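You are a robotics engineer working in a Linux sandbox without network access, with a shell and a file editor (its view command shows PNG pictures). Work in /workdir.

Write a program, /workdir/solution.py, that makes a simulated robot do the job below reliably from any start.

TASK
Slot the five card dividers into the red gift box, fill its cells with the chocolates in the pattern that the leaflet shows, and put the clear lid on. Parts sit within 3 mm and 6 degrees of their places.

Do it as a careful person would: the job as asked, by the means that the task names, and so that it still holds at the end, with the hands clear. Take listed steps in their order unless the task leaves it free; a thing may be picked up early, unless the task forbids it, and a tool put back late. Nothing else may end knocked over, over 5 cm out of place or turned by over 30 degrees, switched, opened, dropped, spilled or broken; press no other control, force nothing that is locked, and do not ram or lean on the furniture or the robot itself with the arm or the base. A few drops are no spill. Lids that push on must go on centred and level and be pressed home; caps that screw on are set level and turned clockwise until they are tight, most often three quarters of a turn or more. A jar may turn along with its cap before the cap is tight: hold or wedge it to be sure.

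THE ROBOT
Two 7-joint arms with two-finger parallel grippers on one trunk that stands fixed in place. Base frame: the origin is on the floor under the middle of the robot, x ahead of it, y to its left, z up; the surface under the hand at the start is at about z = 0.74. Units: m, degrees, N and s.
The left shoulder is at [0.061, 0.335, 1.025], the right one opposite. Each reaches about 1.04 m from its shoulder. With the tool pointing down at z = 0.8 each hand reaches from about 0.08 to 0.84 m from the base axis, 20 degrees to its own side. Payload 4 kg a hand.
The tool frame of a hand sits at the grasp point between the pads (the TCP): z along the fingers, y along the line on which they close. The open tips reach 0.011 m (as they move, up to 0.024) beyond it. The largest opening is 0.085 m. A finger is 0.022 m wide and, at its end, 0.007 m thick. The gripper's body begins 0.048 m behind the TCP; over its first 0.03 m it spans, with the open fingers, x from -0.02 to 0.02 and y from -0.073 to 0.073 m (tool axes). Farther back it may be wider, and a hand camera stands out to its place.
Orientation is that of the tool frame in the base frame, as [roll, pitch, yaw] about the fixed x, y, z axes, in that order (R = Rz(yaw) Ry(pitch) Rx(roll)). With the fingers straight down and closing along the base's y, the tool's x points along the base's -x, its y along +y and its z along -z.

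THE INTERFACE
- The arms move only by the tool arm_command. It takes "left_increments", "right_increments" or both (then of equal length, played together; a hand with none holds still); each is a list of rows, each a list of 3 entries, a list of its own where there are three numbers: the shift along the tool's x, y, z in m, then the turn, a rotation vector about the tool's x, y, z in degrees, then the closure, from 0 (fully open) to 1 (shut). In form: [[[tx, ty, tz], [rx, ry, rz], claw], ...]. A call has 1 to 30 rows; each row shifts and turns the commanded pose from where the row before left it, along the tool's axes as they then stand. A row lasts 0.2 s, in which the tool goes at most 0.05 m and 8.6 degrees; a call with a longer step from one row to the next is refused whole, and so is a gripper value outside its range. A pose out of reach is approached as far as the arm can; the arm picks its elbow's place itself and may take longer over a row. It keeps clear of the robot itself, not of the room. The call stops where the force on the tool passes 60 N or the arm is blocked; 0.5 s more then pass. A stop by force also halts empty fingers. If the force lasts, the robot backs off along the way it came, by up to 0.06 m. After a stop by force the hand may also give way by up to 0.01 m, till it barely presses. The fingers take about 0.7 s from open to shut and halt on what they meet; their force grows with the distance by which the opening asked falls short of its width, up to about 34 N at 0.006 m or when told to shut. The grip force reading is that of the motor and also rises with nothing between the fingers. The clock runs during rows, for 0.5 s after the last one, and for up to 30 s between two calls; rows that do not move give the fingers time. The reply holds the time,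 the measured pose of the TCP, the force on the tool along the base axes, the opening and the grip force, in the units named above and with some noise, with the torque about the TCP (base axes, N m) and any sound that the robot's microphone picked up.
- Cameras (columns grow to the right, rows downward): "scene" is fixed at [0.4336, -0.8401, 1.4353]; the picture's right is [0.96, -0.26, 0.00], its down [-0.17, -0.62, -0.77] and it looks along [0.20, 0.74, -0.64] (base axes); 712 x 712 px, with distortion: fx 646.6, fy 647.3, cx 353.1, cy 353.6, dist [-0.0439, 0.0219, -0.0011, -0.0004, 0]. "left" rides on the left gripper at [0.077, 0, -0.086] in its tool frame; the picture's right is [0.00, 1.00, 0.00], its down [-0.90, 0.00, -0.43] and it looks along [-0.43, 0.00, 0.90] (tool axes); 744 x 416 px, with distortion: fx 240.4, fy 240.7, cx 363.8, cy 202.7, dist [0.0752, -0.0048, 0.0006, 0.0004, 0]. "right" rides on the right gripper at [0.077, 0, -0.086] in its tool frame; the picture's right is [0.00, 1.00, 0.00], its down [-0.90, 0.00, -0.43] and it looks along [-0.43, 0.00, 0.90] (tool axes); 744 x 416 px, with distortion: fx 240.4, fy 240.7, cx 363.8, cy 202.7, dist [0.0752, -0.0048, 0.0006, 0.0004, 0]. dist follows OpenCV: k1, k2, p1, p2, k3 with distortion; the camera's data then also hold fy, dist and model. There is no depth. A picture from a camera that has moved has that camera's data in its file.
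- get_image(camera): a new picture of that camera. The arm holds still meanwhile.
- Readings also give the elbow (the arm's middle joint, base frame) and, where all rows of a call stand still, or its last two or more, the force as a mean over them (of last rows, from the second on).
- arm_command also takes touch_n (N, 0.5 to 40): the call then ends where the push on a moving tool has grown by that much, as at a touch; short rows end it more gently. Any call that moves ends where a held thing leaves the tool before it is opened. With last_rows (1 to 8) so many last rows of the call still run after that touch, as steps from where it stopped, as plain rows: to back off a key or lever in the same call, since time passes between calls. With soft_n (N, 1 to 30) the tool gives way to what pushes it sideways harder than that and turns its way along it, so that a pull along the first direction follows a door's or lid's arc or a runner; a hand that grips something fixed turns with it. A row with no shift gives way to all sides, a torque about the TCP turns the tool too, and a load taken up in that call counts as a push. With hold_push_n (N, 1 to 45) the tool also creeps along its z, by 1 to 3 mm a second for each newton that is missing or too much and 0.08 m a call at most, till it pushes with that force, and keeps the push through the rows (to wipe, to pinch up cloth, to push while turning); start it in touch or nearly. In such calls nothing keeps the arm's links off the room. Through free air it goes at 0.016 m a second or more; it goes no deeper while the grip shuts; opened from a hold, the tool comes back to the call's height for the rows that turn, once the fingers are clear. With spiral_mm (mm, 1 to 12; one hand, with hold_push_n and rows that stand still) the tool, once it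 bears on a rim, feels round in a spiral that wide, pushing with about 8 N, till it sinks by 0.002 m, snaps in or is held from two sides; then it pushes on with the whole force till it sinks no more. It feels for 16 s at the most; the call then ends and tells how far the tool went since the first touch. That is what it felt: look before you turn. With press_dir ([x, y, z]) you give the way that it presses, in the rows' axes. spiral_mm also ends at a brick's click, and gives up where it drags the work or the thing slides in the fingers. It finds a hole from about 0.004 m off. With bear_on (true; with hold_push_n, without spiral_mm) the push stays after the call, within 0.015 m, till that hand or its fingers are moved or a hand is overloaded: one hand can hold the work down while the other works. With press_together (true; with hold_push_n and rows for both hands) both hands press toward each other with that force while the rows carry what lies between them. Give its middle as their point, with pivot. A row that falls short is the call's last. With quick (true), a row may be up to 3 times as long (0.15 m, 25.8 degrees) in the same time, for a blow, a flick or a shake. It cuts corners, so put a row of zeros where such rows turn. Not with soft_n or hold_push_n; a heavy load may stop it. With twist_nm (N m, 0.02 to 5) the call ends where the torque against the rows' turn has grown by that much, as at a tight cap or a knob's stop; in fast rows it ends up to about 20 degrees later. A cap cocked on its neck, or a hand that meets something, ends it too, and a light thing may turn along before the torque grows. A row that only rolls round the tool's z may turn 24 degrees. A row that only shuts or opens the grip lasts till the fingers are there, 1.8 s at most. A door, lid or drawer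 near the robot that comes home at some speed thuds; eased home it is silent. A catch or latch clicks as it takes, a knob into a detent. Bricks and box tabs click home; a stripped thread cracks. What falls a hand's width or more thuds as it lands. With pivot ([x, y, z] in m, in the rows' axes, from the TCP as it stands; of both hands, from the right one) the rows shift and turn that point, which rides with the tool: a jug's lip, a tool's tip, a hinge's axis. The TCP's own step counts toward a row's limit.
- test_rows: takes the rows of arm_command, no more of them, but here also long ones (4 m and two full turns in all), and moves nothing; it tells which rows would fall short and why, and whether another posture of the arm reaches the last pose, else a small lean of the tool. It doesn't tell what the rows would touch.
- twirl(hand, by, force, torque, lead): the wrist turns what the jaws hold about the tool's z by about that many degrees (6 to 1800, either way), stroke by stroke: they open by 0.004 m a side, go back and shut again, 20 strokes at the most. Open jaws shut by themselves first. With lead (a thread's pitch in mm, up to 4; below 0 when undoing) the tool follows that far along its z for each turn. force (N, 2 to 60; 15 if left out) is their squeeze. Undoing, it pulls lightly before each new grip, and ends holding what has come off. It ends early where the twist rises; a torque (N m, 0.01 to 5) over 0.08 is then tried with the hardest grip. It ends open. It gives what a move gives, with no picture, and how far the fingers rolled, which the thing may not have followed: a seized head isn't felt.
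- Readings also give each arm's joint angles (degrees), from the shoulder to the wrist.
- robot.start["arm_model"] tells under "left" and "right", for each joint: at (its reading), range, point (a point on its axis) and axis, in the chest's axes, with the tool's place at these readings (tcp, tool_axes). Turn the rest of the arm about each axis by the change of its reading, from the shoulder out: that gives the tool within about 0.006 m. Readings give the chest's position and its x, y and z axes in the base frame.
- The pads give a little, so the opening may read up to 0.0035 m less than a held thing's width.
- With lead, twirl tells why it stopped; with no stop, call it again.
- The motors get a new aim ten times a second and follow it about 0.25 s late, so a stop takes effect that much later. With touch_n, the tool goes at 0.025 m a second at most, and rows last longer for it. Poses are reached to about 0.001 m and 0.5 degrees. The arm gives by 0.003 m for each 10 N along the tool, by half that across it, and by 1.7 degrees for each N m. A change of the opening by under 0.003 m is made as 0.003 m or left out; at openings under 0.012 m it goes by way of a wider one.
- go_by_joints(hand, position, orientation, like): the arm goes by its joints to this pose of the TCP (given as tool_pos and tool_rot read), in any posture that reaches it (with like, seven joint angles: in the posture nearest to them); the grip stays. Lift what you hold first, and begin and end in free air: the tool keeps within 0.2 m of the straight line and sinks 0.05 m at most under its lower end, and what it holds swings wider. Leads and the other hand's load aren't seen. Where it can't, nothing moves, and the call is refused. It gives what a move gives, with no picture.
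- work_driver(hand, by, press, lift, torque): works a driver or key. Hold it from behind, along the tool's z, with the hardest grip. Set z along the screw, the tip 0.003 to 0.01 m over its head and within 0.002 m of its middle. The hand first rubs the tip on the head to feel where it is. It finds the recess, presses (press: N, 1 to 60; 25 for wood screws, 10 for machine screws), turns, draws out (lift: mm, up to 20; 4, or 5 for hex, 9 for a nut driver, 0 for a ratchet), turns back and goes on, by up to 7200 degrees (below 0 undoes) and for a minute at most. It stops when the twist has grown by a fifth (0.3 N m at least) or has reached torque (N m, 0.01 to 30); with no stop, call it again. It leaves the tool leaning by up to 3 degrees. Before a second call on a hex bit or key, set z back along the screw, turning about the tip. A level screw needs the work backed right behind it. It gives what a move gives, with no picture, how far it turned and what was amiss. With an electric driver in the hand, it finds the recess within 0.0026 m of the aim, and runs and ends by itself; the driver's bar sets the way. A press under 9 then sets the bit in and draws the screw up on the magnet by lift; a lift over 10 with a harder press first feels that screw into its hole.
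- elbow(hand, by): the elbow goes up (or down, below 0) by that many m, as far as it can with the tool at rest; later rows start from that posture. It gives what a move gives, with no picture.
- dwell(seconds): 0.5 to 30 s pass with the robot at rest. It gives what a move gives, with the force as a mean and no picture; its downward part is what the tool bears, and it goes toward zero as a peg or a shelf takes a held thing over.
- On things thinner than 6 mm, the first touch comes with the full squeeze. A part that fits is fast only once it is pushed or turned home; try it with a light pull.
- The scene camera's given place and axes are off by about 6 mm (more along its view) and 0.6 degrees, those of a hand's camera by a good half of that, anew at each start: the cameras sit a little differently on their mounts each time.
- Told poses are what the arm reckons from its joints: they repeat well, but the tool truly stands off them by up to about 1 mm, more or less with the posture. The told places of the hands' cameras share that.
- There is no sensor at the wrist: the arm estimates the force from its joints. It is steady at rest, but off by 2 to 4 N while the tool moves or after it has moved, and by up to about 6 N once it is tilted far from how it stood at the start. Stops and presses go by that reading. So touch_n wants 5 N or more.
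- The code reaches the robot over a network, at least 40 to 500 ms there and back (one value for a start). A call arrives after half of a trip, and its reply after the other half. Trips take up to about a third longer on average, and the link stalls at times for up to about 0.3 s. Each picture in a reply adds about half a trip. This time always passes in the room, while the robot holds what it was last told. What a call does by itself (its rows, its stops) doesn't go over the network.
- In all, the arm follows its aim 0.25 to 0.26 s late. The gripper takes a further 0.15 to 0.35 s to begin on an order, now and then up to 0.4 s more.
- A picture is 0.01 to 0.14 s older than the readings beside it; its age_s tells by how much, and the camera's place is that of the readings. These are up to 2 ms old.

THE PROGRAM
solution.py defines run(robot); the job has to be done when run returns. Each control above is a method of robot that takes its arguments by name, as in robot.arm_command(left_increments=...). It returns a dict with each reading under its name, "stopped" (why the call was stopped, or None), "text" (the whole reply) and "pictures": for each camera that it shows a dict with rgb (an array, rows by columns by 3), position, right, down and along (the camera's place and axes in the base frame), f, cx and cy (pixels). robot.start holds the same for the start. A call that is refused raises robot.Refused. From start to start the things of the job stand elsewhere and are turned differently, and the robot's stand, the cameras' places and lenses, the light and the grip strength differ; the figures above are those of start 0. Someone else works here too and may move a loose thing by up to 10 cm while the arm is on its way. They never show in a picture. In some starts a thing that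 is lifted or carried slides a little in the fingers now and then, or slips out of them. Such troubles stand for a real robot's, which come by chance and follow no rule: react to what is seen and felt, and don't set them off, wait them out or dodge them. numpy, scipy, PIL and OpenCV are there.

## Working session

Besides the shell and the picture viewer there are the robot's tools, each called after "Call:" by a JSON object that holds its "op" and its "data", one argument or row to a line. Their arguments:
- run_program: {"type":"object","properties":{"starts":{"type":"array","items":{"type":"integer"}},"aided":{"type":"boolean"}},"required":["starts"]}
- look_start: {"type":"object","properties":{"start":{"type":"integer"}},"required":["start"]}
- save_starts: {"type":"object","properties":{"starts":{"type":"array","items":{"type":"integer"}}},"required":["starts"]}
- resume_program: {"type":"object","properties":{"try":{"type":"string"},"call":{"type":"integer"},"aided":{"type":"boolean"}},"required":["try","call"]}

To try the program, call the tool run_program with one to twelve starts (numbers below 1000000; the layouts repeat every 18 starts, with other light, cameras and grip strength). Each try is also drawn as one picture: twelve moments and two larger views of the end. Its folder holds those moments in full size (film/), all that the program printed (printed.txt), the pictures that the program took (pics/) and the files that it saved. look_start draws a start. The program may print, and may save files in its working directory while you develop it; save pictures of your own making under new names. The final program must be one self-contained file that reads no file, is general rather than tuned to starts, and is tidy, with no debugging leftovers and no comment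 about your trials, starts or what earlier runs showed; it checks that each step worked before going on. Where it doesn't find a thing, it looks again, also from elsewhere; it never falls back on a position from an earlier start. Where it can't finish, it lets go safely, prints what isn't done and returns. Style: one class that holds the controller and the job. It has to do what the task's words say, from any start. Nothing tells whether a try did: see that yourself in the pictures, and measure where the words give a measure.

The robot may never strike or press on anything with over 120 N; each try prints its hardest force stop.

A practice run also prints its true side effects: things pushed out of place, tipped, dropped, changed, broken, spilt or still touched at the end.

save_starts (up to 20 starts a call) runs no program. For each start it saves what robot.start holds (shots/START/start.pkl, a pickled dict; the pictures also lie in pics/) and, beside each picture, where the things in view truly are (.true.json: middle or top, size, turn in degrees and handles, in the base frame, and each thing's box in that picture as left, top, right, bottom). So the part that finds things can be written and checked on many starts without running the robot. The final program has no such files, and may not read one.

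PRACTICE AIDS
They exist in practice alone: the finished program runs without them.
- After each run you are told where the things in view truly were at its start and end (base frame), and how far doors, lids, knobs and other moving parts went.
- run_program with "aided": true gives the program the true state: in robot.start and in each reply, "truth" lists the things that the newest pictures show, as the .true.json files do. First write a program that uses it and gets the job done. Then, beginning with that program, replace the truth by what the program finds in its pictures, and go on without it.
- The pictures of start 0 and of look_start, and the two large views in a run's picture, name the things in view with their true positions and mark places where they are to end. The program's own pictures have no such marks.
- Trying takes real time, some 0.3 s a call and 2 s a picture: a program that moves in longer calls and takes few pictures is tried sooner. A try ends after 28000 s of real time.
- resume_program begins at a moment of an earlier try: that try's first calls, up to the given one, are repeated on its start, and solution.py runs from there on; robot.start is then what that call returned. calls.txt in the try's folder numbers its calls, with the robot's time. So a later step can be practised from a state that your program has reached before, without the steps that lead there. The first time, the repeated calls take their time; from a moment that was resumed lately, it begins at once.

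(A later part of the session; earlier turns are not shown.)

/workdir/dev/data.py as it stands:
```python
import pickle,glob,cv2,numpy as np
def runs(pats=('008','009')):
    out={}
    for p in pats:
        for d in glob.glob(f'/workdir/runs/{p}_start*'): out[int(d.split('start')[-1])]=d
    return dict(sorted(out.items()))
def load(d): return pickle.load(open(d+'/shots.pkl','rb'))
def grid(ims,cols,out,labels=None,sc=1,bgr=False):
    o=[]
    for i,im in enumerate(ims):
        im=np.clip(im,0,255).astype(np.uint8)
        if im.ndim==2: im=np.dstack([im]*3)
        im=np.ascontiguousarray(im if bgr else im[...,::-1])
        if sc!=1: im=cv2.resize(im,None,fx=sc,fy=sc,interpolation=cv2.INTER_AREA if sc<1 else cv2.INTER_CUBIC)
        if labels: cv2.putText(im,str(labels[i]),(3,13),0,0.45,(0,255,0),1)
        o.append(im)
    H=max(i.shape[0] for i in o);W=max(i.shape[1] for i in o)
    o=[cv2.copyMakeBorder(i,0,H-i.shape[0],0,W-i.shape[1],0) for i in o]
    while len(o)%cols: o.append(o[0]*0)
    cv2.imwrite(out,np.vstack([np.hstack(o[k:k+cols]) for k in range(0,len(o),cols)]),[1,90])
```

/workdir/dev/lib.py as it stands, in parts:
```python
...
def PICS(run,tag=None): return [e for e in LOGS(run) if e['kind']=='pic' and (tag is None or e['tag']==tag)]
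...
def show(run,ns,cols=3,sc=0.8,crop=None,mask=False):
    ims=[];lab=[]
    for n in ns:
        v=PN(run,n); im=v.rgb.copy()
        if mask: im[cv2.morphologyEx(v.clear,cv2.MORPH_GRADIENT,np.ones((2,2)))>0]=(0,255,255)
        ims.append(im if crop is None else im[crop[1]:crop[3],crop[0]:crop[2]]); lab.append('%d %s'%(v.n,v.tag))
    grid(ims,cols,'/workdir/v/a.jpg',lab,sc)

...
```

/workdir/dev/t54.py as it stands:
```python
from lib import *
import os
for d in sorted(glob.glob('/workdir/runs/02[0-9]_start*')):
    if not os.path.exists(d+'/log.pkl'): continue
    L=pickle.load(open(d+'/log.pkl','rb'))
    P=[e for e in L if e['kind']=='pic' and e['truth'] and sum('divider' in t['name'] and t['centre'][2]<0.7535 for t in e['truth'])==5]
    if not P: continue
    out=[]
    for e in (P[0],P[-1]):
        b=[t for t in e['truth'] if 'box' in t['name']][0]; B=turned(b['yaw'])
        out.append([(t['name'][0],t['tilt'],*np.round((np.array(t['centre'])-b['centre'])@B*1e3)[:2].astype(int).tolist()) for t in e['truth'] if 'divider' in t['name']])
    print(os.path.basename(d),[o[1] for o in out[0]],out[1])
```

Call:
{"op": "run_program", "data": {
  "starts": [90,91,92,93,94,95,96,97,98,99,100,101],
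  "aided": true
}}

```text
start 90: the program ran to its end; ended at 180 s after 129 calls; force stops 0; side effects: none; picture: runs/030_start90/film.png
truly, at the start (base frame, m): red gift box middle [0.578, 0.036, 0.751], turned 180.0 degrees; long card divider middle [0.621, 0.327, 0.756], turned -98.0 degrees; long card divider middle [0.558, 0.336, 0.756], turned -98.0 degrees; short card divider middle [0.494, 0.344, 0.756], turned -98.0 degrees; short card divider middle [0.526, 0.34, 0.756], turned -98.0 degrees; short card divider middle [0.589, 0.331, 0.756], turned -98.0 degrees; dark chocolate middle [0.464, -0.36, 0.752], turned 159.0 degrees; dark chocolate middle [0.599, -0.319, 0.764], turned 15.0 degrees; dark chocolate middle [0.741, -0.057, 0.752], turned 70.0 degrees; dark chocolate middle [0.636, -0.22, 0.764], turned 30.0 degrees; raspberry chocolate middle [0.659, -0.368, 0.751], turned -161.0 degrees; raspberry chocolate middle [0.739, -0.319, 0.751], turned -47.0 degrees; raspberry chocolate middle [0.602, -0.398, 0.751], turned 58.0 degrees; raspberry chocolate middle [0.521, -0.313, 0.763], turned -77.0 degrees; white truffle middle [0.759, -0.172, 0.752], turned -136.0 degrees; white truffle middle [0.537, -0.409, 0.752], turned -176.0 degrees
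truly, at the end (base frame, m): red gift box middle [0.578, 0.037, 0.751], turned 180.0 degrees; long card divider middle [0.578, 0.017, 0.752], turned 180.0 degrees; long card divider middle [0.578, 0.057, 0.752], turned 180.0 degrees; short card divider middle [0.537, 0.037, 0.752], turned -89.0 degrees; short card divider middle [0.619, 0.037, 0.752], turned -90.0 degrees; short card divider middle [0.578, 0.037, 0.752], turned -90.0 degrees; dark chocolate middle [0.464, -0.36, 0.752], turned 159.0 degrees; dark chocolate middle [0.599, -0.319, 0.764], turned 15.0 degrees; dark chocolate middle [0.741, -0.057, 0.752], turned 70.0 degrees; dark chocolate middle [0.636, -0.22, 0.764], turned 30.0 degrees; raspberry chocolate middle [0.659, -0.368, 0.751], turned -161.0 degrees; raspberry chocolate middle [0.739, -0.319, 0.751], turned -47.0 degrees; raspberry chocolate middle [0.602, -0.398, 0.751], turned 58.0 degrees; raspberry chocolate middle [0.521, -0.313, 0.763], turned -77.0 degrees; white truffle middle [0.759, -0.172, 0.752], turned -136.0 degrees; white truffle middle [0.537, -0.409, 0.752], turned -176.0 degrees

start 91: the program ran to its end; ended at 159 s after 129 calls; force stops 0; side effects: none; picture: runs/030_start91/film.png
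truly, at the start (base frame, m): red gift box middle [0.614, 0.083, 0.751], turned 51.0 degrees; long card divider middle [0.801, 0.337, 0.756], turned -108.0 degrees; long card divider middle [0.74, 0.357, 0.756], turned -108.0 degrees; short card divider middle [0.679, 0.377, 0.756], turned -108.0 degrees; short card divider middle [0.71, 0.367, 0.756], turned -108.0 degrees; short card divider middle [0.77, 0.347, 0.756], turned -108.0 degrees; dark chocolate middle [0.61, -0.15, 0.764], turned -55.0 degrees; dark chocolate middle [0.728, -0.352, 0.752], turned 116.0 degrees; dark chocolate middle [0.54, -0.242, 0.752], turned 12.0 degrees; dark chocolate middle [0.764, 0.0, 0.752], turned -151.0 degrees; raspberry chocolate middle [0.533, -0.178, 0.751], turned 125.0 degrees; raspberry chocolate middle [0.786, -0.174, 0.751], turned 44.0 degrees; raspberry chocolate middle [0.677, -0.142, 0.763], turned -47.0 degrees; raspberry chocolate middle [0.784, -0.09, 0.751], turned -169.0 degrees; white truffle middle [0.677, -0.353, 0.753], turned -117.0 degrees; white truffle middle [0.599, -0.231, 0.764], turned -78.0 degrees
truly, at the end (base frame, m): red gift box middle [0.613, 0.083, 0.751], turned 51.0 degrees; long card divider middle [0.629, 0.07, 0.752], turned -129.0 degrees; long card divider middle [0.598, 0.096, 0.752], turned -129.0 degrees; short card divider middle [0.613, 0.082, 0.752], turned -40.0 degrees; short card divider middle [0.639, 0.114, 0.752], turned -40.0 degrees; short card divider middle [0.587, 0.051, 0.752], turned -40.0 degrees; dark chocolate middle [0.61, -0.15, 0.764], turned -55.0 degrees; dark chocolate middle [0.728, -0.352, 0.752], turned 116.0 degrees; dark chocolate middle [0.54, -0.242, 0.752], turned 12.0 degrees; dark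 chocolate middle [0.764, 0.0, 0.752], turned -151.0 degrees; raspberry chocolate middle [0.533, -0.178, 0.751], turned 125.0 degrees; raspberry chocolate middle [0.786, -0.174, 0.751], turned 44.0 degrees; raspberry chocolate middle [0.677, -0.142, 0.763], turned -47.0 degrees; raspberry chocolate middle [0.784, -0.09, 0.751], turned -169.0 degrees; white truffle middle [0.677, -0.353, 0.753], turned -117.0 degrees; white truffle middle [0.599, -0.231, 0.764], turned -78.0 degrees

start 92: the program ran to its end; ended at 171 s after 113 calls; force stops 0; side effects: none; picture: runs/030_start92/film.png
truly, at the start (base frame, m): red gift box middle [0.643, 0.061, 0.751], turned 1.0 degrees; long card divider middle [0.681, 0.295, 0.756], turned -69.0 degrees; long card divider middle [0.621, 0.272, 0.756], turned -69.0 degrees; short card divider middle [0.562, 0.249, 0.756], turned -69.0 degrees; short card divider middle [0.592, 0.261, 0.756], turned -69.0 degrees; short card divider middle [0.651, 0.284, 0.756], turned -69.0 degrees; dark chocolate middle [0.491, 0.06, 0.752], turned 150.0 degrees; dark chocolate middle [0.502, -0.178, 0.752], turned 83.0 degrees; dark chocolate middle [0.678, -0.257, 0.764], turned -107.0 degrees; dark chocolate middle [0.506, 0.013, 0.752], turned -95.0 degrees; raspberry chocolate middle [0.548, -0.328, 0.751], turned -180.0 degrees; raspberry chocolate middle [0.645, -0.311, 0.763], turned -64.0 degrees; raspberry chocolate middle [0.658, -0.066, 0.753], turned -2.0 degrees; raspberry chocolate middle [0.789, -0.272, 0.751], turned -175.0 degrees; white truffle middle [0.724, -0.079, 0.752], turned 44.0 degrees; white truffle middle [0.781, -0.05, 0.752], turned 42.0 degrees
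truly, at the end (base frame, m): red gift box middle [0.642, 0.061, 0.751], turned 1.0 degrees; long card divider middle [0.642, 0.041, 0.752], turned 1.0 degrees; long card divider middle [0.642, 0.081, 0.752], turned 1.0 degrees; short card divider middle [0.682, 0.061, 0.752], turned -90.0 degrees; short card divider middle [0.642, 0.061, 0.752], turned -90.0 degrees; short card divider middle [0.601, 0.06, 0.752], turned -90.0 degrees; dark chocolate middle [0.491, 0.06, 0.752], turned 150.0 degrees; dark chocolate middle [0.502, -0.178, 0.752], turned 83.0 degrees; dark chocolate middle [0.678, -0.257, 0.764], turned -107.0 degrees; dark chocolate middle [0.506, 0.013, 0.752], turned -95.0 degrees; raspberry chocolate middle [0.548, -0.328, 0.751], turned -180.0 degrees; raspberry chocolate middle [0.645, -0.311, 0.763], turned -64.0 degrees; raspberry chocolate middle [0.658, -0.066, 0.753], turned -2.0 degrees; raspberry chocolate middle [0.789, -0.272, 0.751], turned -175.0 degrees; white truffle middle [0.724, -0.079, 0.752], turned 44.0 degrees; white truffle middle [0.781, -0.05, 0.752], turned 42.0 degrees

start 93: the program ran to its end; ended at 218 s after 129 calls; force stops 0; side effects: none; picture: runs/030_start93/film.png
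truly, at the start (base frame, m): red gift box middle [0.625, 0.086, 0.751], turned -91.0 degrees; long card divider middle [0.607, 0.351, 0.756], turned -93.0 degrees; long card divider middle [0.544, 0.354, 0.756], turned -93.0 degrees; short card divider middle [0.48, 0.358, 0.756], turned -93.0 degrees; short card divider middle [0.512, 0.356, 0.756], turned -93.0 degrees; short card divider middle [0.576, 0.352, 0.756], turned -93.0 degrees; dark chocolate middle [0.531, -0.323, 0.752], turned 61.0 degrees; dark chocolate middle [0.549, -0.11, 0.752], turned 143.0 degrees; dark chocolate middle [0.614, 0.209, 0.752], turned 6.0 degrees; dark chocolate middle [0.787, -0.159, 0.752], turned 14.0 degrees; raspberry chocolate middle [0.506, 0.062, 0.751], turned 128.0 degrees; raspberry chocolate middle [0.578, -0.052, 0.763], turned 55.0 degrees; raspberry chocolate middle [0.746, -0.258, 0.763], turned 82.0 degrees; raspberry chocolate middle [0.534, -0.234, 0.751], turned 92.0 degrees; white truffle middle [0.807, -0.041, 0.752], turned -107.0 degrees; white truffle middle [0.713, -0.092, 0.764], turned -85.0 degrees
truly, at the end (base frame, m): red gift box middle [0.627, 0.085, 0.751], turned -91.0 degrees; long card divider middle [0.607, 0.086, 0.752], turned -91.0 degrees; long card divider middle [0.647, 0.085, 0.752], turned -91.0 degrees; short card divider middle [0.628, 0.125, 0.752], turned 179.0 degrees; short card divider middle [0.627, 0.045, 0.752], turned 179.0 degrees; short card divider middle [0.627, 0.085, 0.752], turned 179.0 degrees; dark chocolate middle [0.531, -0.323, 0.752], turned 61.0 degrees; dark chocolate middle [0.549, -0.11, 0.752], turned 143.0 degrees; dark chocolate middle [0.614, 0.209, 0.752], turned 6.0 degrees; dark chocolate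 middle [0.787, -0.159, 0.752], turned 14.0 degrees; raspberry chocolate middle [0.506, 0.062, 0.751], turned 128.0 degrees; raspberry chocolate middle [0.578, -0.052, 0.763], turned 55.0 degrees; raspberry chocolate middle [0.746, -0.258, 0.763], turned 82.0 degrees; raspberry chocolate middle [0.534, -0.234, 0.751], turned 92.0 degrees; white truffle middle [0.807, -0.041, 0.752], turned -107.0 degrees; white truffle middle [0.713, -0.092, 0.764], turned -85.0 degrees

start 94: the program ran to its end; ended at 301 s after 177 calls; force stops 0; side effects: none; picture: runs/030_start94/film.png
truly, at the start (base frame, m): red gift box middle [0.584, 0.142, 0.751], turned -89.0 degrees; long card divider middle [0.656, 0.358, 0.756], turned -74.0 degrees; long card divider middle [0.594, 0.341, 0.756], turned -74.0 degrees; short card divider middle [0.533, 0.323, 0.756], turned -74.0 degrees; short card divider middle [0.564, 0.332, 0.756], turned -74.0 degrees; short card divider middle [0.625, 0.349, 0.756], turned -74.0 degrees; dark chocolate middle [0.443, -0.071, 0.752], turned 41.0 degrees; dark chocolate middle [0.583, -0.093, 0.764], turned -108.0 degrees; dark chocolate middle [0.459, 0.223, 0.752], turned -5.0 degrees; dark chocolate middle [0.449, 0.053, 0.752], turned -159.0 degrees; raspberry chocolate middle [0.456, -0.003, 0.751], turned 87.0 degrees; raspberry chocolate middle [0.637, -0.21, 0.763], turned -71.0 degrees; raspberry chocolate middle [0.508, -0.3, 0.751], turned -129.0 degrees; raspberry chocolate middle [0.539, -0.23, 0.763], turned -81.0 degrees; white truffle middle [0.737, -0.095, 0.752], turned -43.0 degrees; white truffle middle [0.508, -0.158, 0.764], turned 65.0 degrees
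truly, at the end (base frame, m): red gift box middle [0.584, 0.141, 0.751], turned -89.0 degrees; long card divider middle [0.604, 0.141, 0.752], turned -89.0 degrees; long card divider middle [0.563, 0.141, 0.752], turned -89.0 degrees; short card divider middle [0.583, 0.141, 0.752], turned 1.0 degrees; short card divider middle [0.583, 0.181, 0.752], turned 0.0 degrees; short card divider middle [0.584, 0.101, 0.752], turned 0.0 degrees; dark chocolate middle [0.443, -0.071, 0.752], turned 41.0 degrees; dark chocolate middle [0.583, -0.093, 0.764], turned -108.0 degrees; dark chocolate middle [0.459, 0.223, 0.752], turned -5.0 degrees; dark chocolate middle [0.449, 0.053, 0.752], turned -159.0 degrees; raspberry chocolate middle [0.456, -0.003, 0.751], turned 87.0 degrees; raspberry chocolate middle [0.637, -0.21, 0.763], turned -71.0 degrees; raspberry chocolate middle [0.508, -0.3, 0.751], turned -129.0 degrees; raspberry chocolate middle [0.539, -0.23, 0.763], turned -81.0 degrees; white truffle middle [0.737, -0.095, 0.752], turned -43.0 degrees; white truffle middle [0.508, -0.158, 0.764], turned 65.0 degrees

start 95: the program ran to its end; ended at 168 s after 131 calls; force stops 0; side effects: none; picture: runs/030_start95/film.png
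truly, at the start (base frame, m): red gift box middle [0.508, 0.084, 0.751], turned 135.0 degrees; long card divider middle [0.786, 0.298, 0.756], turned -57.0 degrees; long card divider middle [0.732, 0.264, 0.756], turned -57.0 degrees; short card divider middle [0.678, 0.229, 0.756], turned -57.0 degrees; short card divider middle [0.705, 0.247, 0.756], turned -57.0 degrees; short card divider middle [0.759, 0.281, 0.756], turned -57.0 degrees; dark chocolate middle [0.659, -0.17, 0.764], turned 141.0 degrees; dark chocolate middle [0.486, -0.199, 0.752], turned 105.0 degrees; dark chocolate middle [0.575, -0.177, 0.764], turned -92.0 degrees; dark chocolate middle [0.709, -0.447, 0.752], turned 5.0 degrees; raspberry chocolate middle [0.543, -0.308, 0.751], turned 64.0 degrees; raspberry chocolate middle [0.795, -0.436, 0.751], turned 159.0 degrees; raspberry chocolate middle [0.816, -0.163, 0.751], turned 112.0 degrees; raspberry chocolate middle [0.722, -0.349, 0.763], turned 108.0 degrees; white truffle middle [0.804, -0.292, 0.752], turned -124.0 degrees; white truffle middle [0.794, -0.384, 0.752], turned -146.0 degrees
truly, at the end (base frame, m): red gift box middle [0.509, 0.084, 0.751], turned 135.0 degrees; long card divider middle [0.523, 0.099, 0.752], turned -45.0 degrees; long card divider middle [0.494, 0.07, 0.752], turned -44.0 degrees; short card divider middle [0.508, 0.085, 0.752], turned -135.0 degrees; short card divider middle [0.48, 0.113, 0.752], turned -135.0 degrees; short card divider middle [0.537, 0.056, 0.752], turned -135.0 degrees; dark chocolate middle [0.659, -0.17, 0.764], turned 141.0 degrees; dark chocolate middle [0.486, -0.199, 0.752], turned 105.0 degrees; dark chocolate middle [0.575, -0.177, 0.764], turned -92.0 degrees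; dark chocolate middle [0.709, -0.447, 0.752], turned 5.0 degrees; raspberry chocolate middle [0.543, -0.308, 0.751], turned 64.0 degrees; raspberry chocolate middle [0.795, -0.436, 0.751], turned 159.0 degrees; raspberry chocolate middle [0.816, -0.163, 0.751], turned 112.0 degrees; raspberry chocolate middle [0.722, -0.349, 0.763], turned 108.0 degrees; white truffle middle [0.804, -0.292, 0.752], turned -124.0 degrees; white truffle middle [0.794, -0.384, 0.752], turned -146.0 degrees

start 96: the program ran to its end; ended at 223 s after 154 calls; force stops 0; side effects: none; picture: runs/030_start96/film.png
truly, at the start (base frame, m): red gift box middle [0.448, 0.066, 0.751], turned -178.0 degrees; long card divider middle [0.59, 0.315, 0.756], turned -120.0 degrees; long card divider middle [0.535, 0.347, 0.756], turned -120.0 degrees; short card divider middle [0.479, 0.379, 0.756], turned -120.0 degrees; short card divider middle [0.507, 0.363, 0.756], turned -120.0 degrees; short card divider middle [0.563, 0.331, 0.756], turned -120.0 degrees; dark chocolate middle [0.686, 0.187, 0.752], turned -87.0 degrees; dark chocolate middle [0.759, -0.351, 0.752], turned 132.0 degrees; dark chocolate middle [0.817, -0.174, 0.752], turned 141.0 degrees; dark chocolate middle [0.819, -0.058, 0.752], turned 78.0 degrees; raspberry chocolate middle [0.837, -0.003, 0.751], turned 91.0 degrees; raspberry chocolate middle [0.758, -0.01, 0.751], turned 159.0 degrees; raspberry chocolate middle [0.504, -0.275, 0.751], turned 91.0 degrees; raspberry chocolate middle [0.501, -0.209, 0.751], turned 6.0 degrees; white truffle middle [0.739, 0.093, 0.752], turned -13.0 degrees; white truffle middle [0.706, -0.082, 0.764], turned -141.0 degrees
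truly, at the end (base frame, m): red gift box middle [0.448, 0.066, 0.751], turned -178.0 degrees; long card divider middle [0.447, 0.086, 0.752], turned -178.0 degrees; long card divider middle [0.448, 0.046, 0.752], turned -178.0 degrees; short card divider middle [0.488, 0.068, 0.752], turned -88.0 degrees; short card divider middle [0.407, 0.065, 0.752], turned -88.0 degrees; short card divider middle [0.448, 0.066, 0.752], turned -88.0 degrees; dark chocolate middle [0.686, 0.187, 0.752], turned -87.0 degrees; dark chocolate middle [0.759, -0.351, 0.752], turned 132.0 degrees; dark chocolate middle [0.817, -0.174, 0.752], turned 141.0 degrees; dark chocolate middle [0.819, -0.058, 0.752], turned 78.0 degrees; raspberry chocolate middle [0.837, -0.003, 0.751], turned 91.0 degrees; raspberry chocolate middle [0.758, -0.01, 0.751], turned 159.0 degrees; raspberry chocolate middle [0.504, -0.275, 0.751], turned 91.0 degrees; raspberry chocolate middle [0.501, -0.209, 0.751], turned 6.0 degrees; white truffle middle [0.739, 0.093, 0.752], turned -13.0 degrees; white truffle middle [0.706, -0.082, 0.764], turned -141.0 degrees

start 97: the program ran to its end; ended at 154 s after 116 calls; force stops 0; side effects: none; picture: runs/030_start97/film.png
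truly, at the start (base frame, m): red gift box middle [0.593, 0.019, 0.751], turned 169.0 degrees; long card divider middle [0.706, 0.334, 0.756], turned -77.0 degrees; long card divider middle [0.644, 0.319, 0.756], turned -77.0 degrees; short card divider middle [0.581, 0.305, 0.756], turned -77.0 degrees; short card divider middle [0.613, 0.312, 0.756], turned -77.0 degrees; short card divider middle [0.675, 0.326, 0.756], turned -77.0 degrees; dark chocolate middle [0.765, -0.11, 0.752], turned -2.0 degrees; dark chocolate middle [0.497, -0.161, 0.752], turned -6.0 degrees; dark chocolate middle [0.605, 0.154, 0.752], turned -12.0 degrees; dark chocolate middle [0.664, -0.155, 0.764], turned -179.0 degrees; raspberry chocolate middle [0.464, -0.286, 0.751], turned 114.0 degrees; raspberry chocolate middle [0.561, -0.242, 0.763], turned -83.0 degrees; raspberry chocolate middle [0.76, -0.299, 0.751], turned 166.0 degrees; raspberry chocolate middle [0.511, -0.375, 0.751], turned -58.0 degrees; white truffle middle [0.668, -0.325, 0.764], turned 167.0 degrees; white truffle middle [0.752, -0.163, 0.752], turned 105.0 degrees
truly, at the end (base frame, m): red gift box middle [0.593, 0.019, 0.751], turned 169.0 degrees; long card divider middle [0.597, 0.039, 0.752], turned -11.0 degrees; long card divider middle [0.589, -0.001, 0.752], turned -11.0 degrees; short card divider middle [0.593, 0.019, 0.752], turned -101.0 degrees; short card divider middle [0.553, 0.027, 0.752], turned -100.0 degrees; short card divider middle [0.632, 0.011, 0.752], turned -101.0 degrees; dark chocolate middle [0.765, -0.11, 0.752], turned -2.0 degrees; dark chocolate middle [0.497, -0.161, 0.752], turned -6.0 degrees; dark chocolate middle [0.605, 0.154, 0.752], turned -12.0 degrees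; dark chocolate middle [0.664, -0.155, 0.764], turned -179.0 degrees; raspberry chocolate middle [0.464, -0.286, 0.751], turned 114.0 degrees; raspberry chocolate middle [0.561, -0.242, 0.763], turned -83.0 degrees; raspberry chocolate middle [0.76, -0.299, 0.751], turned 166.0 degrees; raspberry chocolate middle [0.511, -0.375, 0.751], turned -58.0 degrees; white truffle middle [0.668, -0.325, 0.764], turned 167.0 degrees; white truffle middle [0.752, -0.163, 0.752], turned 105.0 degrees

start 98: the program ran to its end; ended at 189 s after 122 calls; force stops 0; side effects: none; picture: runs/030_start98/film.png
truly, at the start (base frame, m): red gift box middle [0.596, -0.077, 0.751], turned -86.0 degrees; long card divider middle [0.699, 0.245, 0.756], turned -66.0 degrees; long card divider middle [0.64, 0.219, 0.756], turned -66.0 degrees; short card divider middle [0.582, 0.193, 0.756], turned -66.0 degrees; short card divider middle [0.611, 0.206, 0.756], turned -66.0 degrees; short card divider middle [0.67, 0.232, 0.756], turned -66.0 degrees; dark chocolate middle [0.506, -0.391, 0.757], turned -149.0 degrees; dark chocolate middle [0.736, -0.42, 0.752], turned -72.0 degrees; dark chocolate middle [0.472, -0.124, 0.752], turned 51.0 degrees; dark chocolate middle [0.445, -0.39, 0.752], turned 104.0 degrees; raspberry chocolate middle [0.757, -0.357, 0.751], turned 10.0 degrees; raspberry chocolate middle [0.568, -0.466, 0.751], turned -83.0 degrees; raspberry chocolate middle [0.485, -0.212, 0.751], turned -159.0 degrees; raspberry chocolate middle [0.763, -0.119, 0.751], turned -141.0 degrees; white truffle middle [0.496, -0.442, 0.752], turned -64.0 degrees; white truffle middle [0.676, -0.283, 0.764], turned -37.0 degrees
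truly, at the end (base frame, m): red gift box middle [0.595, -0.076, 0.751], turned -86.0 degrees; long card divider middle [0.615, -0.075, 0.752], turned -86.0 degrees; long card divider middle [0.575, -0.078, 0.752], turned -86.0 degrees; short card divider middle [0.592, -0.037, 0.752], turned 3.0 degrees; short card divider middle [0.595, -0.076, 0.752], turned 3.0 degrees; short card divider middle [0.598, -0.117, 0.752], turned 3.0 degrees; dark chocolate middle [0.506, -0.391, 0.757], turned -149.0 degrees; dark chocolate middle [0.736, -0.42, 0.752], turned -72.0 degrees; dark chocolate middle [0.472, -0.124, 0.752], turned 51.0 degrees; dark chocolate middle [0.445, -0.39, 0.752], turned 104.0 degrees; raspberry chocolate middle [0.757, -0.357, 0.751], turned 10.0 degrees; raspberry chocolate middle [0.568, -0.466, 0.751], turned -83.0 degrees; raspberry chocolate middle [0.485, -0.212, 0.751], turned -159.0 degrees; raspberry chocolate middle [0.763, -0.119, 0.751], turned -141.0 degrees; white truffle middle [0.496, -0.442, 0.752], turned -64.0 degrees; white truffle middle [0.676, -0.283, 0.764], turned -37.0 degrees

start 99: the program ran to its end; ended at 155 s after 119 calls; force stops 0; side effects: none; picture: runs/030_start99/film.png
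truly, at the start (base frame, m): red gift box middle [0.576, 0.035, 0.751], turned -21.0 degrees; long card divider middle [0.711, 0.265, 0.756], turned -67.0 degrees; long card divider middle [0.652, 0.24, 0.756], turned -67.0 degrees; short card divider middle [0.593, 0.215, 0.756], turned -67.0 degrees; short card divider middle [0.623, 0.227, 0.756], turned -67.0 degrees; short card divider middle [0.681, 0.252, 0.756], turned -67.0 degrees; dark chocolate middle [0.518, -0.419, 0.752], turned -149.0 degrees; dark chocolate middle [0.752, -0.419, 0.752], turned 128.0 degrees; dark chocolate middle [0.793, -0.348, 0.752], turned -137.0 degrees; dark chocolate middle [0.727, -0.191, 0.764], turned 69.0 degrees; raspberry chocolate middle [0.605, -0.286, 0.763], turned -90.0 degrees; raspberry chocolate middle [0.489, -0.217, 0.751], turned 166.0 degrees; raspberry chocolate middle [0.632, -0.13, 0.751], turned -44.0 degrees; raspberry chocolate middle [0.543, -0.17, 0.751], turned -56.0 degrees; white truffle middle [0.693, -0.134, 0.752], turned -12.0 degrees; white truffle middle [0.541, -0.218, 0.752], turned 104.0 degrees
truly, at the end (base frame, m): red gift box middle [0.577, 0.035, 0.751], turned -21.0 degrees; long card divider middle [0.584, 0.053, 0.752], turned -21.0 degrees; long card divider middle [0.57, 0.016, 0.752], turned -21.0 degrees; short card divider middle [0.577, 0.035, 0.752], turned -111.0 degrees; short card divider middle [0.54, 0.049, 0.752], turned -111.0 degrees; short card divider middle [0.615, 0.02, 0.752], turned -111.0 degrees; dark chocolate middle [0.518, -0.419, 0.752], turned -149.0 degrees; dark chocolate middle [0.752, -0.419, 0.752], turned 128.0 degrees; dark chocolate middle [0.793, -0.348, 0.752], turned -137.0 degrees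; dark chocolate middle [0.727, -0.191, 0.764], turned 69.0 degrees; raspberry chocolate middle [0.605, -0.286, 0.763], turned -90.0 degrees; raspberry chocolate middle [0.489, -0.217, 0.751], turned 166.0 degrees; raspberry chocolate middle [0.632, -0.13, 0.751], turned -44.0 degrees; raspberry chocolate middle [0.543, -0.17, 0.751], turned -56.0 degrees; white truffle middle [0.693, -0.134, 0.752], turned -12.0 degrees; white truffle middle [0.541, -0.218, 0.752], turned 104.0 degrees

start 100: the program ran to its end; ended at 168 s after 115 calls; force stops 0; side effects: none; picture: runs/030_start100/film.png
truly, at the start (base frame, m): red gift box middle [0.613, 0.144, 0.751], turned 113.0 degrees; long card divider middle [0.703, 0.35, 0.756], turned -116.0 degrees; long card divider middle [0.646, 0.379, 0.756], turned -116.0 degrees; short card divider middle [0.588, 0.407, 0.756], turned -116.0 degrees; short card divider middle [0.617, 0.393, 0.756], turned -116.0 degrees; short card divider middle [0.674, 0.364, 0.756], turned -116.0 degrees; dark chocolate middle [0.482, -0.043, 0.752], turned -64.0 degrees; dark chocolate middle [0.547, -0.177, 0.764], turned 70.0 degrees; dark chocolate middle [0.545, -0.298, 0.752], turned 95.0 degrees; dark chocolate middle [0.442, -0.171, 0.752], turned 21.0 degrees; raspberry chocolate middle [0.688, -0.324, 0.751], turned 29.0 degrees; raspberry chocolate middle [0.453, -0.229, 0.751], turned 50.0 degrees; raspberry chocolate middle [0.451, 0.083, 0.751], turned 72.0 degrees; raspberry chocolate middle [0.63, -0.134, 0.763], turned 47.0 degrees; white truffle middle [0.758, -0.207, 0.752], turned -175.0 degrees; white truffle middle [0.661, -0.224, 0.764], turned 143.0 degrees
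truly, at the end (base frame, m): red gift box middle [0.614, 0.144, 0.751], turned 113.0 degrees; long card divider middle [0.633, 0.152, 0.752], turned -67.0 degrees; long card divider middle [0.596, 0.137, 0.752], turned -67.0 degrees; short card divider middle [0.598, 0.181, 0.752], turned -157.0 degrees; short card divider middle [0.63, 0.107, 0.752], turned -157.0 degrees; short card divider middle [0.614, 0.145, 0.752], turned -157.0 degrees; dark chocolate middle [0.482, -0.043, 0.752], turned -64.0 degrees; dark chocolate middle [0.547, -0.177, 0.764], turned 70.0 degrees; dark chocolate middle [0.545, -0.298, 0.752], turned 95.0 degrees; dark chocolate middle [0.442, -0.171, 0.752], turned 21.0 degrees; raspberry chocolate middle [0.688, -0.324, 0.751], turned 29.0 degrees; raspberry chocolate middle [0.453, -0.229, 0.751], turned 50.0 degrees; raspberry chocolate middle [0.451, 0.083, 0.751], turned 72.0 degrees; raspberry chocolate middle [0.63, -0.134, 0.763], turned 47.0 degrees; white truffle middle [0.758, -0.207, 0.752], turned -175.0 degrees; white truffle middle [0.661, -0.224, 0.764], turned 143.0 degrees

start 101: the program ran to its end; ended at 203 s after 126 calls; force stops 0; side effects: none; picture: runs/030_start101/film.png
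truly, at the start (base frame, m): red gift box middle [0.595, 0.063, 0.751], turned 21.0 degrees; long card divider middle [0.718, 0.292, 0.756], turned -95.0 degrees; long card divider middle [0.655, 0.298, 0.756], turned -95.0 degrees; short card divider middle [0.591, 0.304, 0.756], turned -95.0 degrees; short card divider middle [0.623, 0.301, 0.756], turned -95.0 degrees; short card divider middle [0.686, 0.295, 0.756], turned -95.0 degrees; dark chocolate middle [0.491, -0.232, 0.752], turned 71.0 degrees; dark chocolate middle [0.437, 0.03, 0.752], turned -158.0 degrees; dark chocolate middle [0.615, -0.323, 0.764], turned -116.0 degrees; dark chocolate middle [0.447, -0.136, 0.752], turned -27.0 degrees; raspberry chocolate middle [0.544, -0.087, 0.756], turned 166.0 degrees; raspberry chocolate middle [0.656, -0.417, 0.751], turned 176.0 degrees; raspberry chocolate middle [0.757, -0.243, 0.751], turned -78.0 degrees; raspberry chocolate middle [0.583, -0.409, 0.751], turned -27.0 degrees; white truffle middle [0.665, -0.068, 0.752], turned -166.0 degrees; white truffle middle [0.493, -0.3, 0.752], turned -8.0 degrees
truly, at the end (base frame, m): red gift box middle [0.596, 0.063, 0.751], turned 21.0 degrees; long card divider middle [0.603, 0.044, 0.752], turned -159.0 degrees; long card divider middle [0.589, 0.081, 0.752], turned -159.0 degrees; short card divider middle [0.596, 0.062, 0.752], turned -70.0 degrees; short card divider middle [0.634, 0.077, 0.752], turned -70.0 degrees; short card divider middle [0.558, 0.048, 0.752], turned -70.0 degrees; dark chocolate middle [0.491, -0.232, 0.752], turned 71.0 degrees; dark chocolate middle [0.437, 0.03, 0.752], turned -158.0 degrees; dark chocolate middle [0.615, -0.323, 0.764], turned -116.0 degrees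; dark chocolate middle [0.447, -0.136, 0.752], turned -27.0 degrees; raspberry chocolate middle [0.544, -0.087, 0.756], turned 166.0 degrees; raspberry chocolate middle [0.656, -0.417, 0.751], turned 176.0 degrees; raspberry chocolate middle [0.757, -0.243, 0.751], turned -78.0 degrees; raspberry chocolate middle [0.583, -0.409, 0.751], turned -27.0 degrees; white truffle middle [0.665, -0.068, 0.752], turned -166.0 degrees; white truffle middle [0.493, -0.3, 0.752], turned -8.0 degrees
```

```bash
cd /workdir/dev; sed -i "s#02\[0-9\]_start#'+sys.argv[1]+'_start#" t54.py; python t54.py 030; grep -h "seat short" ../runs/030*/notes.txt | awk '{printf "%s ",$5}'; echo; grep -c "STOPPED" ../runs/030*/notes.txt | tr '\n' ' '; grep -v "lying\|held\|pressed" ../runs/030_start94/notes.txt | cut -c1-150
```

```text
030_start100 [0, 0, 2, 0, 0] [('l', 0, 0, -21), ('l', 0, 1, 19), ('s', 2, 40, 0), ('s', 0, -40, 0), ('s', 0, 1, 0)]
030_start101 [0, 0, 0, 2, 0] [('l', 0, 0, -20), ('l', 0, 0, 19), ('s', 0, 0, -1), ('s', 2, 40, -1), ('s', 0, -41, 0)]
030_start90 [0, 0, 0, 0, 0] [('l', 0, 0, 20), ('l', 0, 0, -20), ('s', 0, 41, 0), ('s', 0, -41, 0), ('s', 0, 0, 0)]
030_start91 [0, 0, 0, 0, 1] [('l', 0, 0, -21), ('l', 0, 1, 20), ('s', 0, -1, -1), ('s', 0, 40, -1), ('s', 1, -41, 0)]
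030_start92 [0, 0, 0, 0, 0] [('l', 0, 0, -20), ('l', 0, 0, 20), ('s', 0, 40, -1), ('s', 0, 0, 0), ('s', 0, -41, 0)]
030_start93 [0, 0, 0, 0, 0] [('l', 0, -1, -20), ('l', 0, 0, 20), ('s', 0, -40, 0), ('s', 0, 40, 1), ('s', 0, 0, 0)]
030_start94 [0, 0, 0, 0, 1] [('l', 0, 0, 20), ('l', 0, 0, -21), ('s', 0, 0, -1), ('s', 0, -40, 0), ('s', 1, 40, -1)]
030_start95 [0, 0, 0, 0, 0] [('l', 0, 1, -21), ('l', 0, 1, 21), ('s', 0, 1, 0), ('s', 0, 41, 0), ('s', 0, -40, 0)]
030_start96 [0, 0, 0, 0, 0] [('l', 0, 0, -20), ('l', 0, 1, 20), ('s', 0, -40, -1), ('s', 0, 41, 0), ('s', 0, 0, 0)]
030_start97 [0, 0, 0, 0, 0] [('l', 0, 0, -20), ('l', 0, 0, 20), ('s', 0, 0, 0), ('s', 0, 41, 0), ('s', 0, -40, 0)]
030_start98 [0, 0, 0, 1, 1] [('l', 0, 0, 20), ('l', 0, 1, -20), ('s', 0, -39, 0), ('s', 1, 0, 0), ('s', 1, 41, 0)]
030_start99 [0, 0, 0, 0, 3] [('l', 0, 0, 19), ('l', 0, 0, -20), ('s', 0, 0, 0), ('s', 0, -40, 0), ('s', 3, 41, 0)]
6.7 6.7 6.4 7.3 7.0 7.5 6.2 7.2 6.5 6.7 6.3 6.7 6.6 6.7 6.8 6.7 7.5 6.4 6.1 7.2 6.6 7.2 6.7 7.3 5.8 6.8 6.6 6.9 7.3 7.9 6.9 7.3 6.4 6.7 6.1 7.4 
../runs/030_start100/notes.txt:0 ../runs/030_start101/notes.txt:0 ../runs/030_start90/notes.txt:0 ../runs/030_start91/notes.txt:0 ../runs/030_start92/notes.txt:0 ../runs/030_start93/notes.txt:0 ../runs/030_start94/notes.txt:0 ../runs/030_start95/notes.txt:0 ../runs/030_start96/notes.txt:1 ../runs/030_start97/notes.txt:0 ../runs/030_start98/notes.txt:0 ../runs/030_start99/notes.txt:0 24 bite long divider 2.5 [0.6, 0.3, 0.8, 285.8, 0.0]
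30 seat long divider 0.072 [-0.1, -0.8, 2.2]
36 after long divider [-0.025, 0.775, 0.0, -0.035] True 3.9
52 bite long divider 2.5 [0.7, 0.4, 0.8, 285.7, 0.0]
61 seat long divider -0.304 [-1.2, -2.0, -0.1]
67 after long divider [-0.148, -0.38, 0.0, 0.172] True 3.9
75 bite short divider 2.5 [0.5, 0.3, 0.8, 106.0, 0.0]
81 seat short divider 6.1 [-1.9, -1.9, 1.3]
85 after short divider [1.026, -0.026, 0.0, -0.085] True 1.8
94 bite short divider 2.5 [0.6, 0.3, 0.8, 105.9, 0.0]
106 seat short divider 7.2 [-0.4, -2.4, 1.7]
110 after short divider [1.191, -0.136, 0.0, -0.745] True 2.0
150 rough [628.0, 350.0, 108.0] 0.351
156 stray short divider [625.0, 350.2, 756.5] [-0.275, 0.961, 0.025] [-0.015, -0.031, 0.999] 0.541 [10.9, 7.2]
163 bite short divider 2.5 [0.6, 0.4, 0.8, 106.0, 0.0]
170 seat short divider 6.6 [-1.8, -1.9, -1.0]
174 after short divider [0.642, 0.492, 0.0, -0.934] True 2.3
177 END t=300 cpu=7
```

```bash
cd /workdir/dev; awk '$1>=110 && $1<=156' ../runs/030_start94/notes.txt | cut -c1-150;  grep -A8 STOPPED ../runs/030_start96/notes.txt | cut -c1-170; python -c "
from lib import *
print([(e['n'],e['tag']) for e in PICS('030_start94') if 108<e['n']<158])
P=[e for e in PICS('030_start94') if 110<e['n']<158]
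show('030_start94',[e['n'] for e in P[:4]],2,0.9)
"
```

```text
110 after short divider [1.191, -0.136, 0.0, -0.745] True 2.0
112 lying short divider None None None
150 rough [628.0, 350.0, 108.0] 0.351
156 stray short divider [625.0, 350.2, 756.5] [-0.275, 0.961, 0.025] [-0.015, -0.031, 0.999] 0.541 [10.9, 7.2]
22 STOPPED stopped in row 7 (left hand): the held thing left the tool; the commanded pose is now the measured one
28 after long divider None None None
35 rough [502.0, 174.0, 24.0] 0.373
41 stray long divider [500.7, 172.6, 748.1] [0.915, 0.403, 0.009] [-0.001, -0.02, 1.0] 0.764 [38.9, 11.2]
47 bite long divider 2.4 [0.5, 0.2, 0.8, 23.8, 0.0]
51 held long divider [-0.881, 0.953, 0.0, -0.085] True 3.1
53 seat long divider 0.098 [-1.3, 0.8, 3.0]
55 pressed long divider 0.098 [-1.4, 0.9, 2.3]
59 after long divider [-0.182, 0.215, 0.0, 0.054] True 3.8
[(110, 'bar_in_place'), (112, 'take_bar'), (114, 'survey'), (116, 'survey'), (118, 'survey'), (121, 'survey'), (123, 'survey'), (125, 'survey'), (127, 'calibrate'), (129, 'calibrate'), (131, 'calibrate'), (133, 'survey'), (135, 'survey'), (137, 'survey'), (140, 'survey'), (142, 'survey'), (144, 'survey'), (146, 'survey'), (148, 'survey'), (150, 'survey'), (152, 'take_stray'), (154, 'take_stray'), (156, 'take_stray')]
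```

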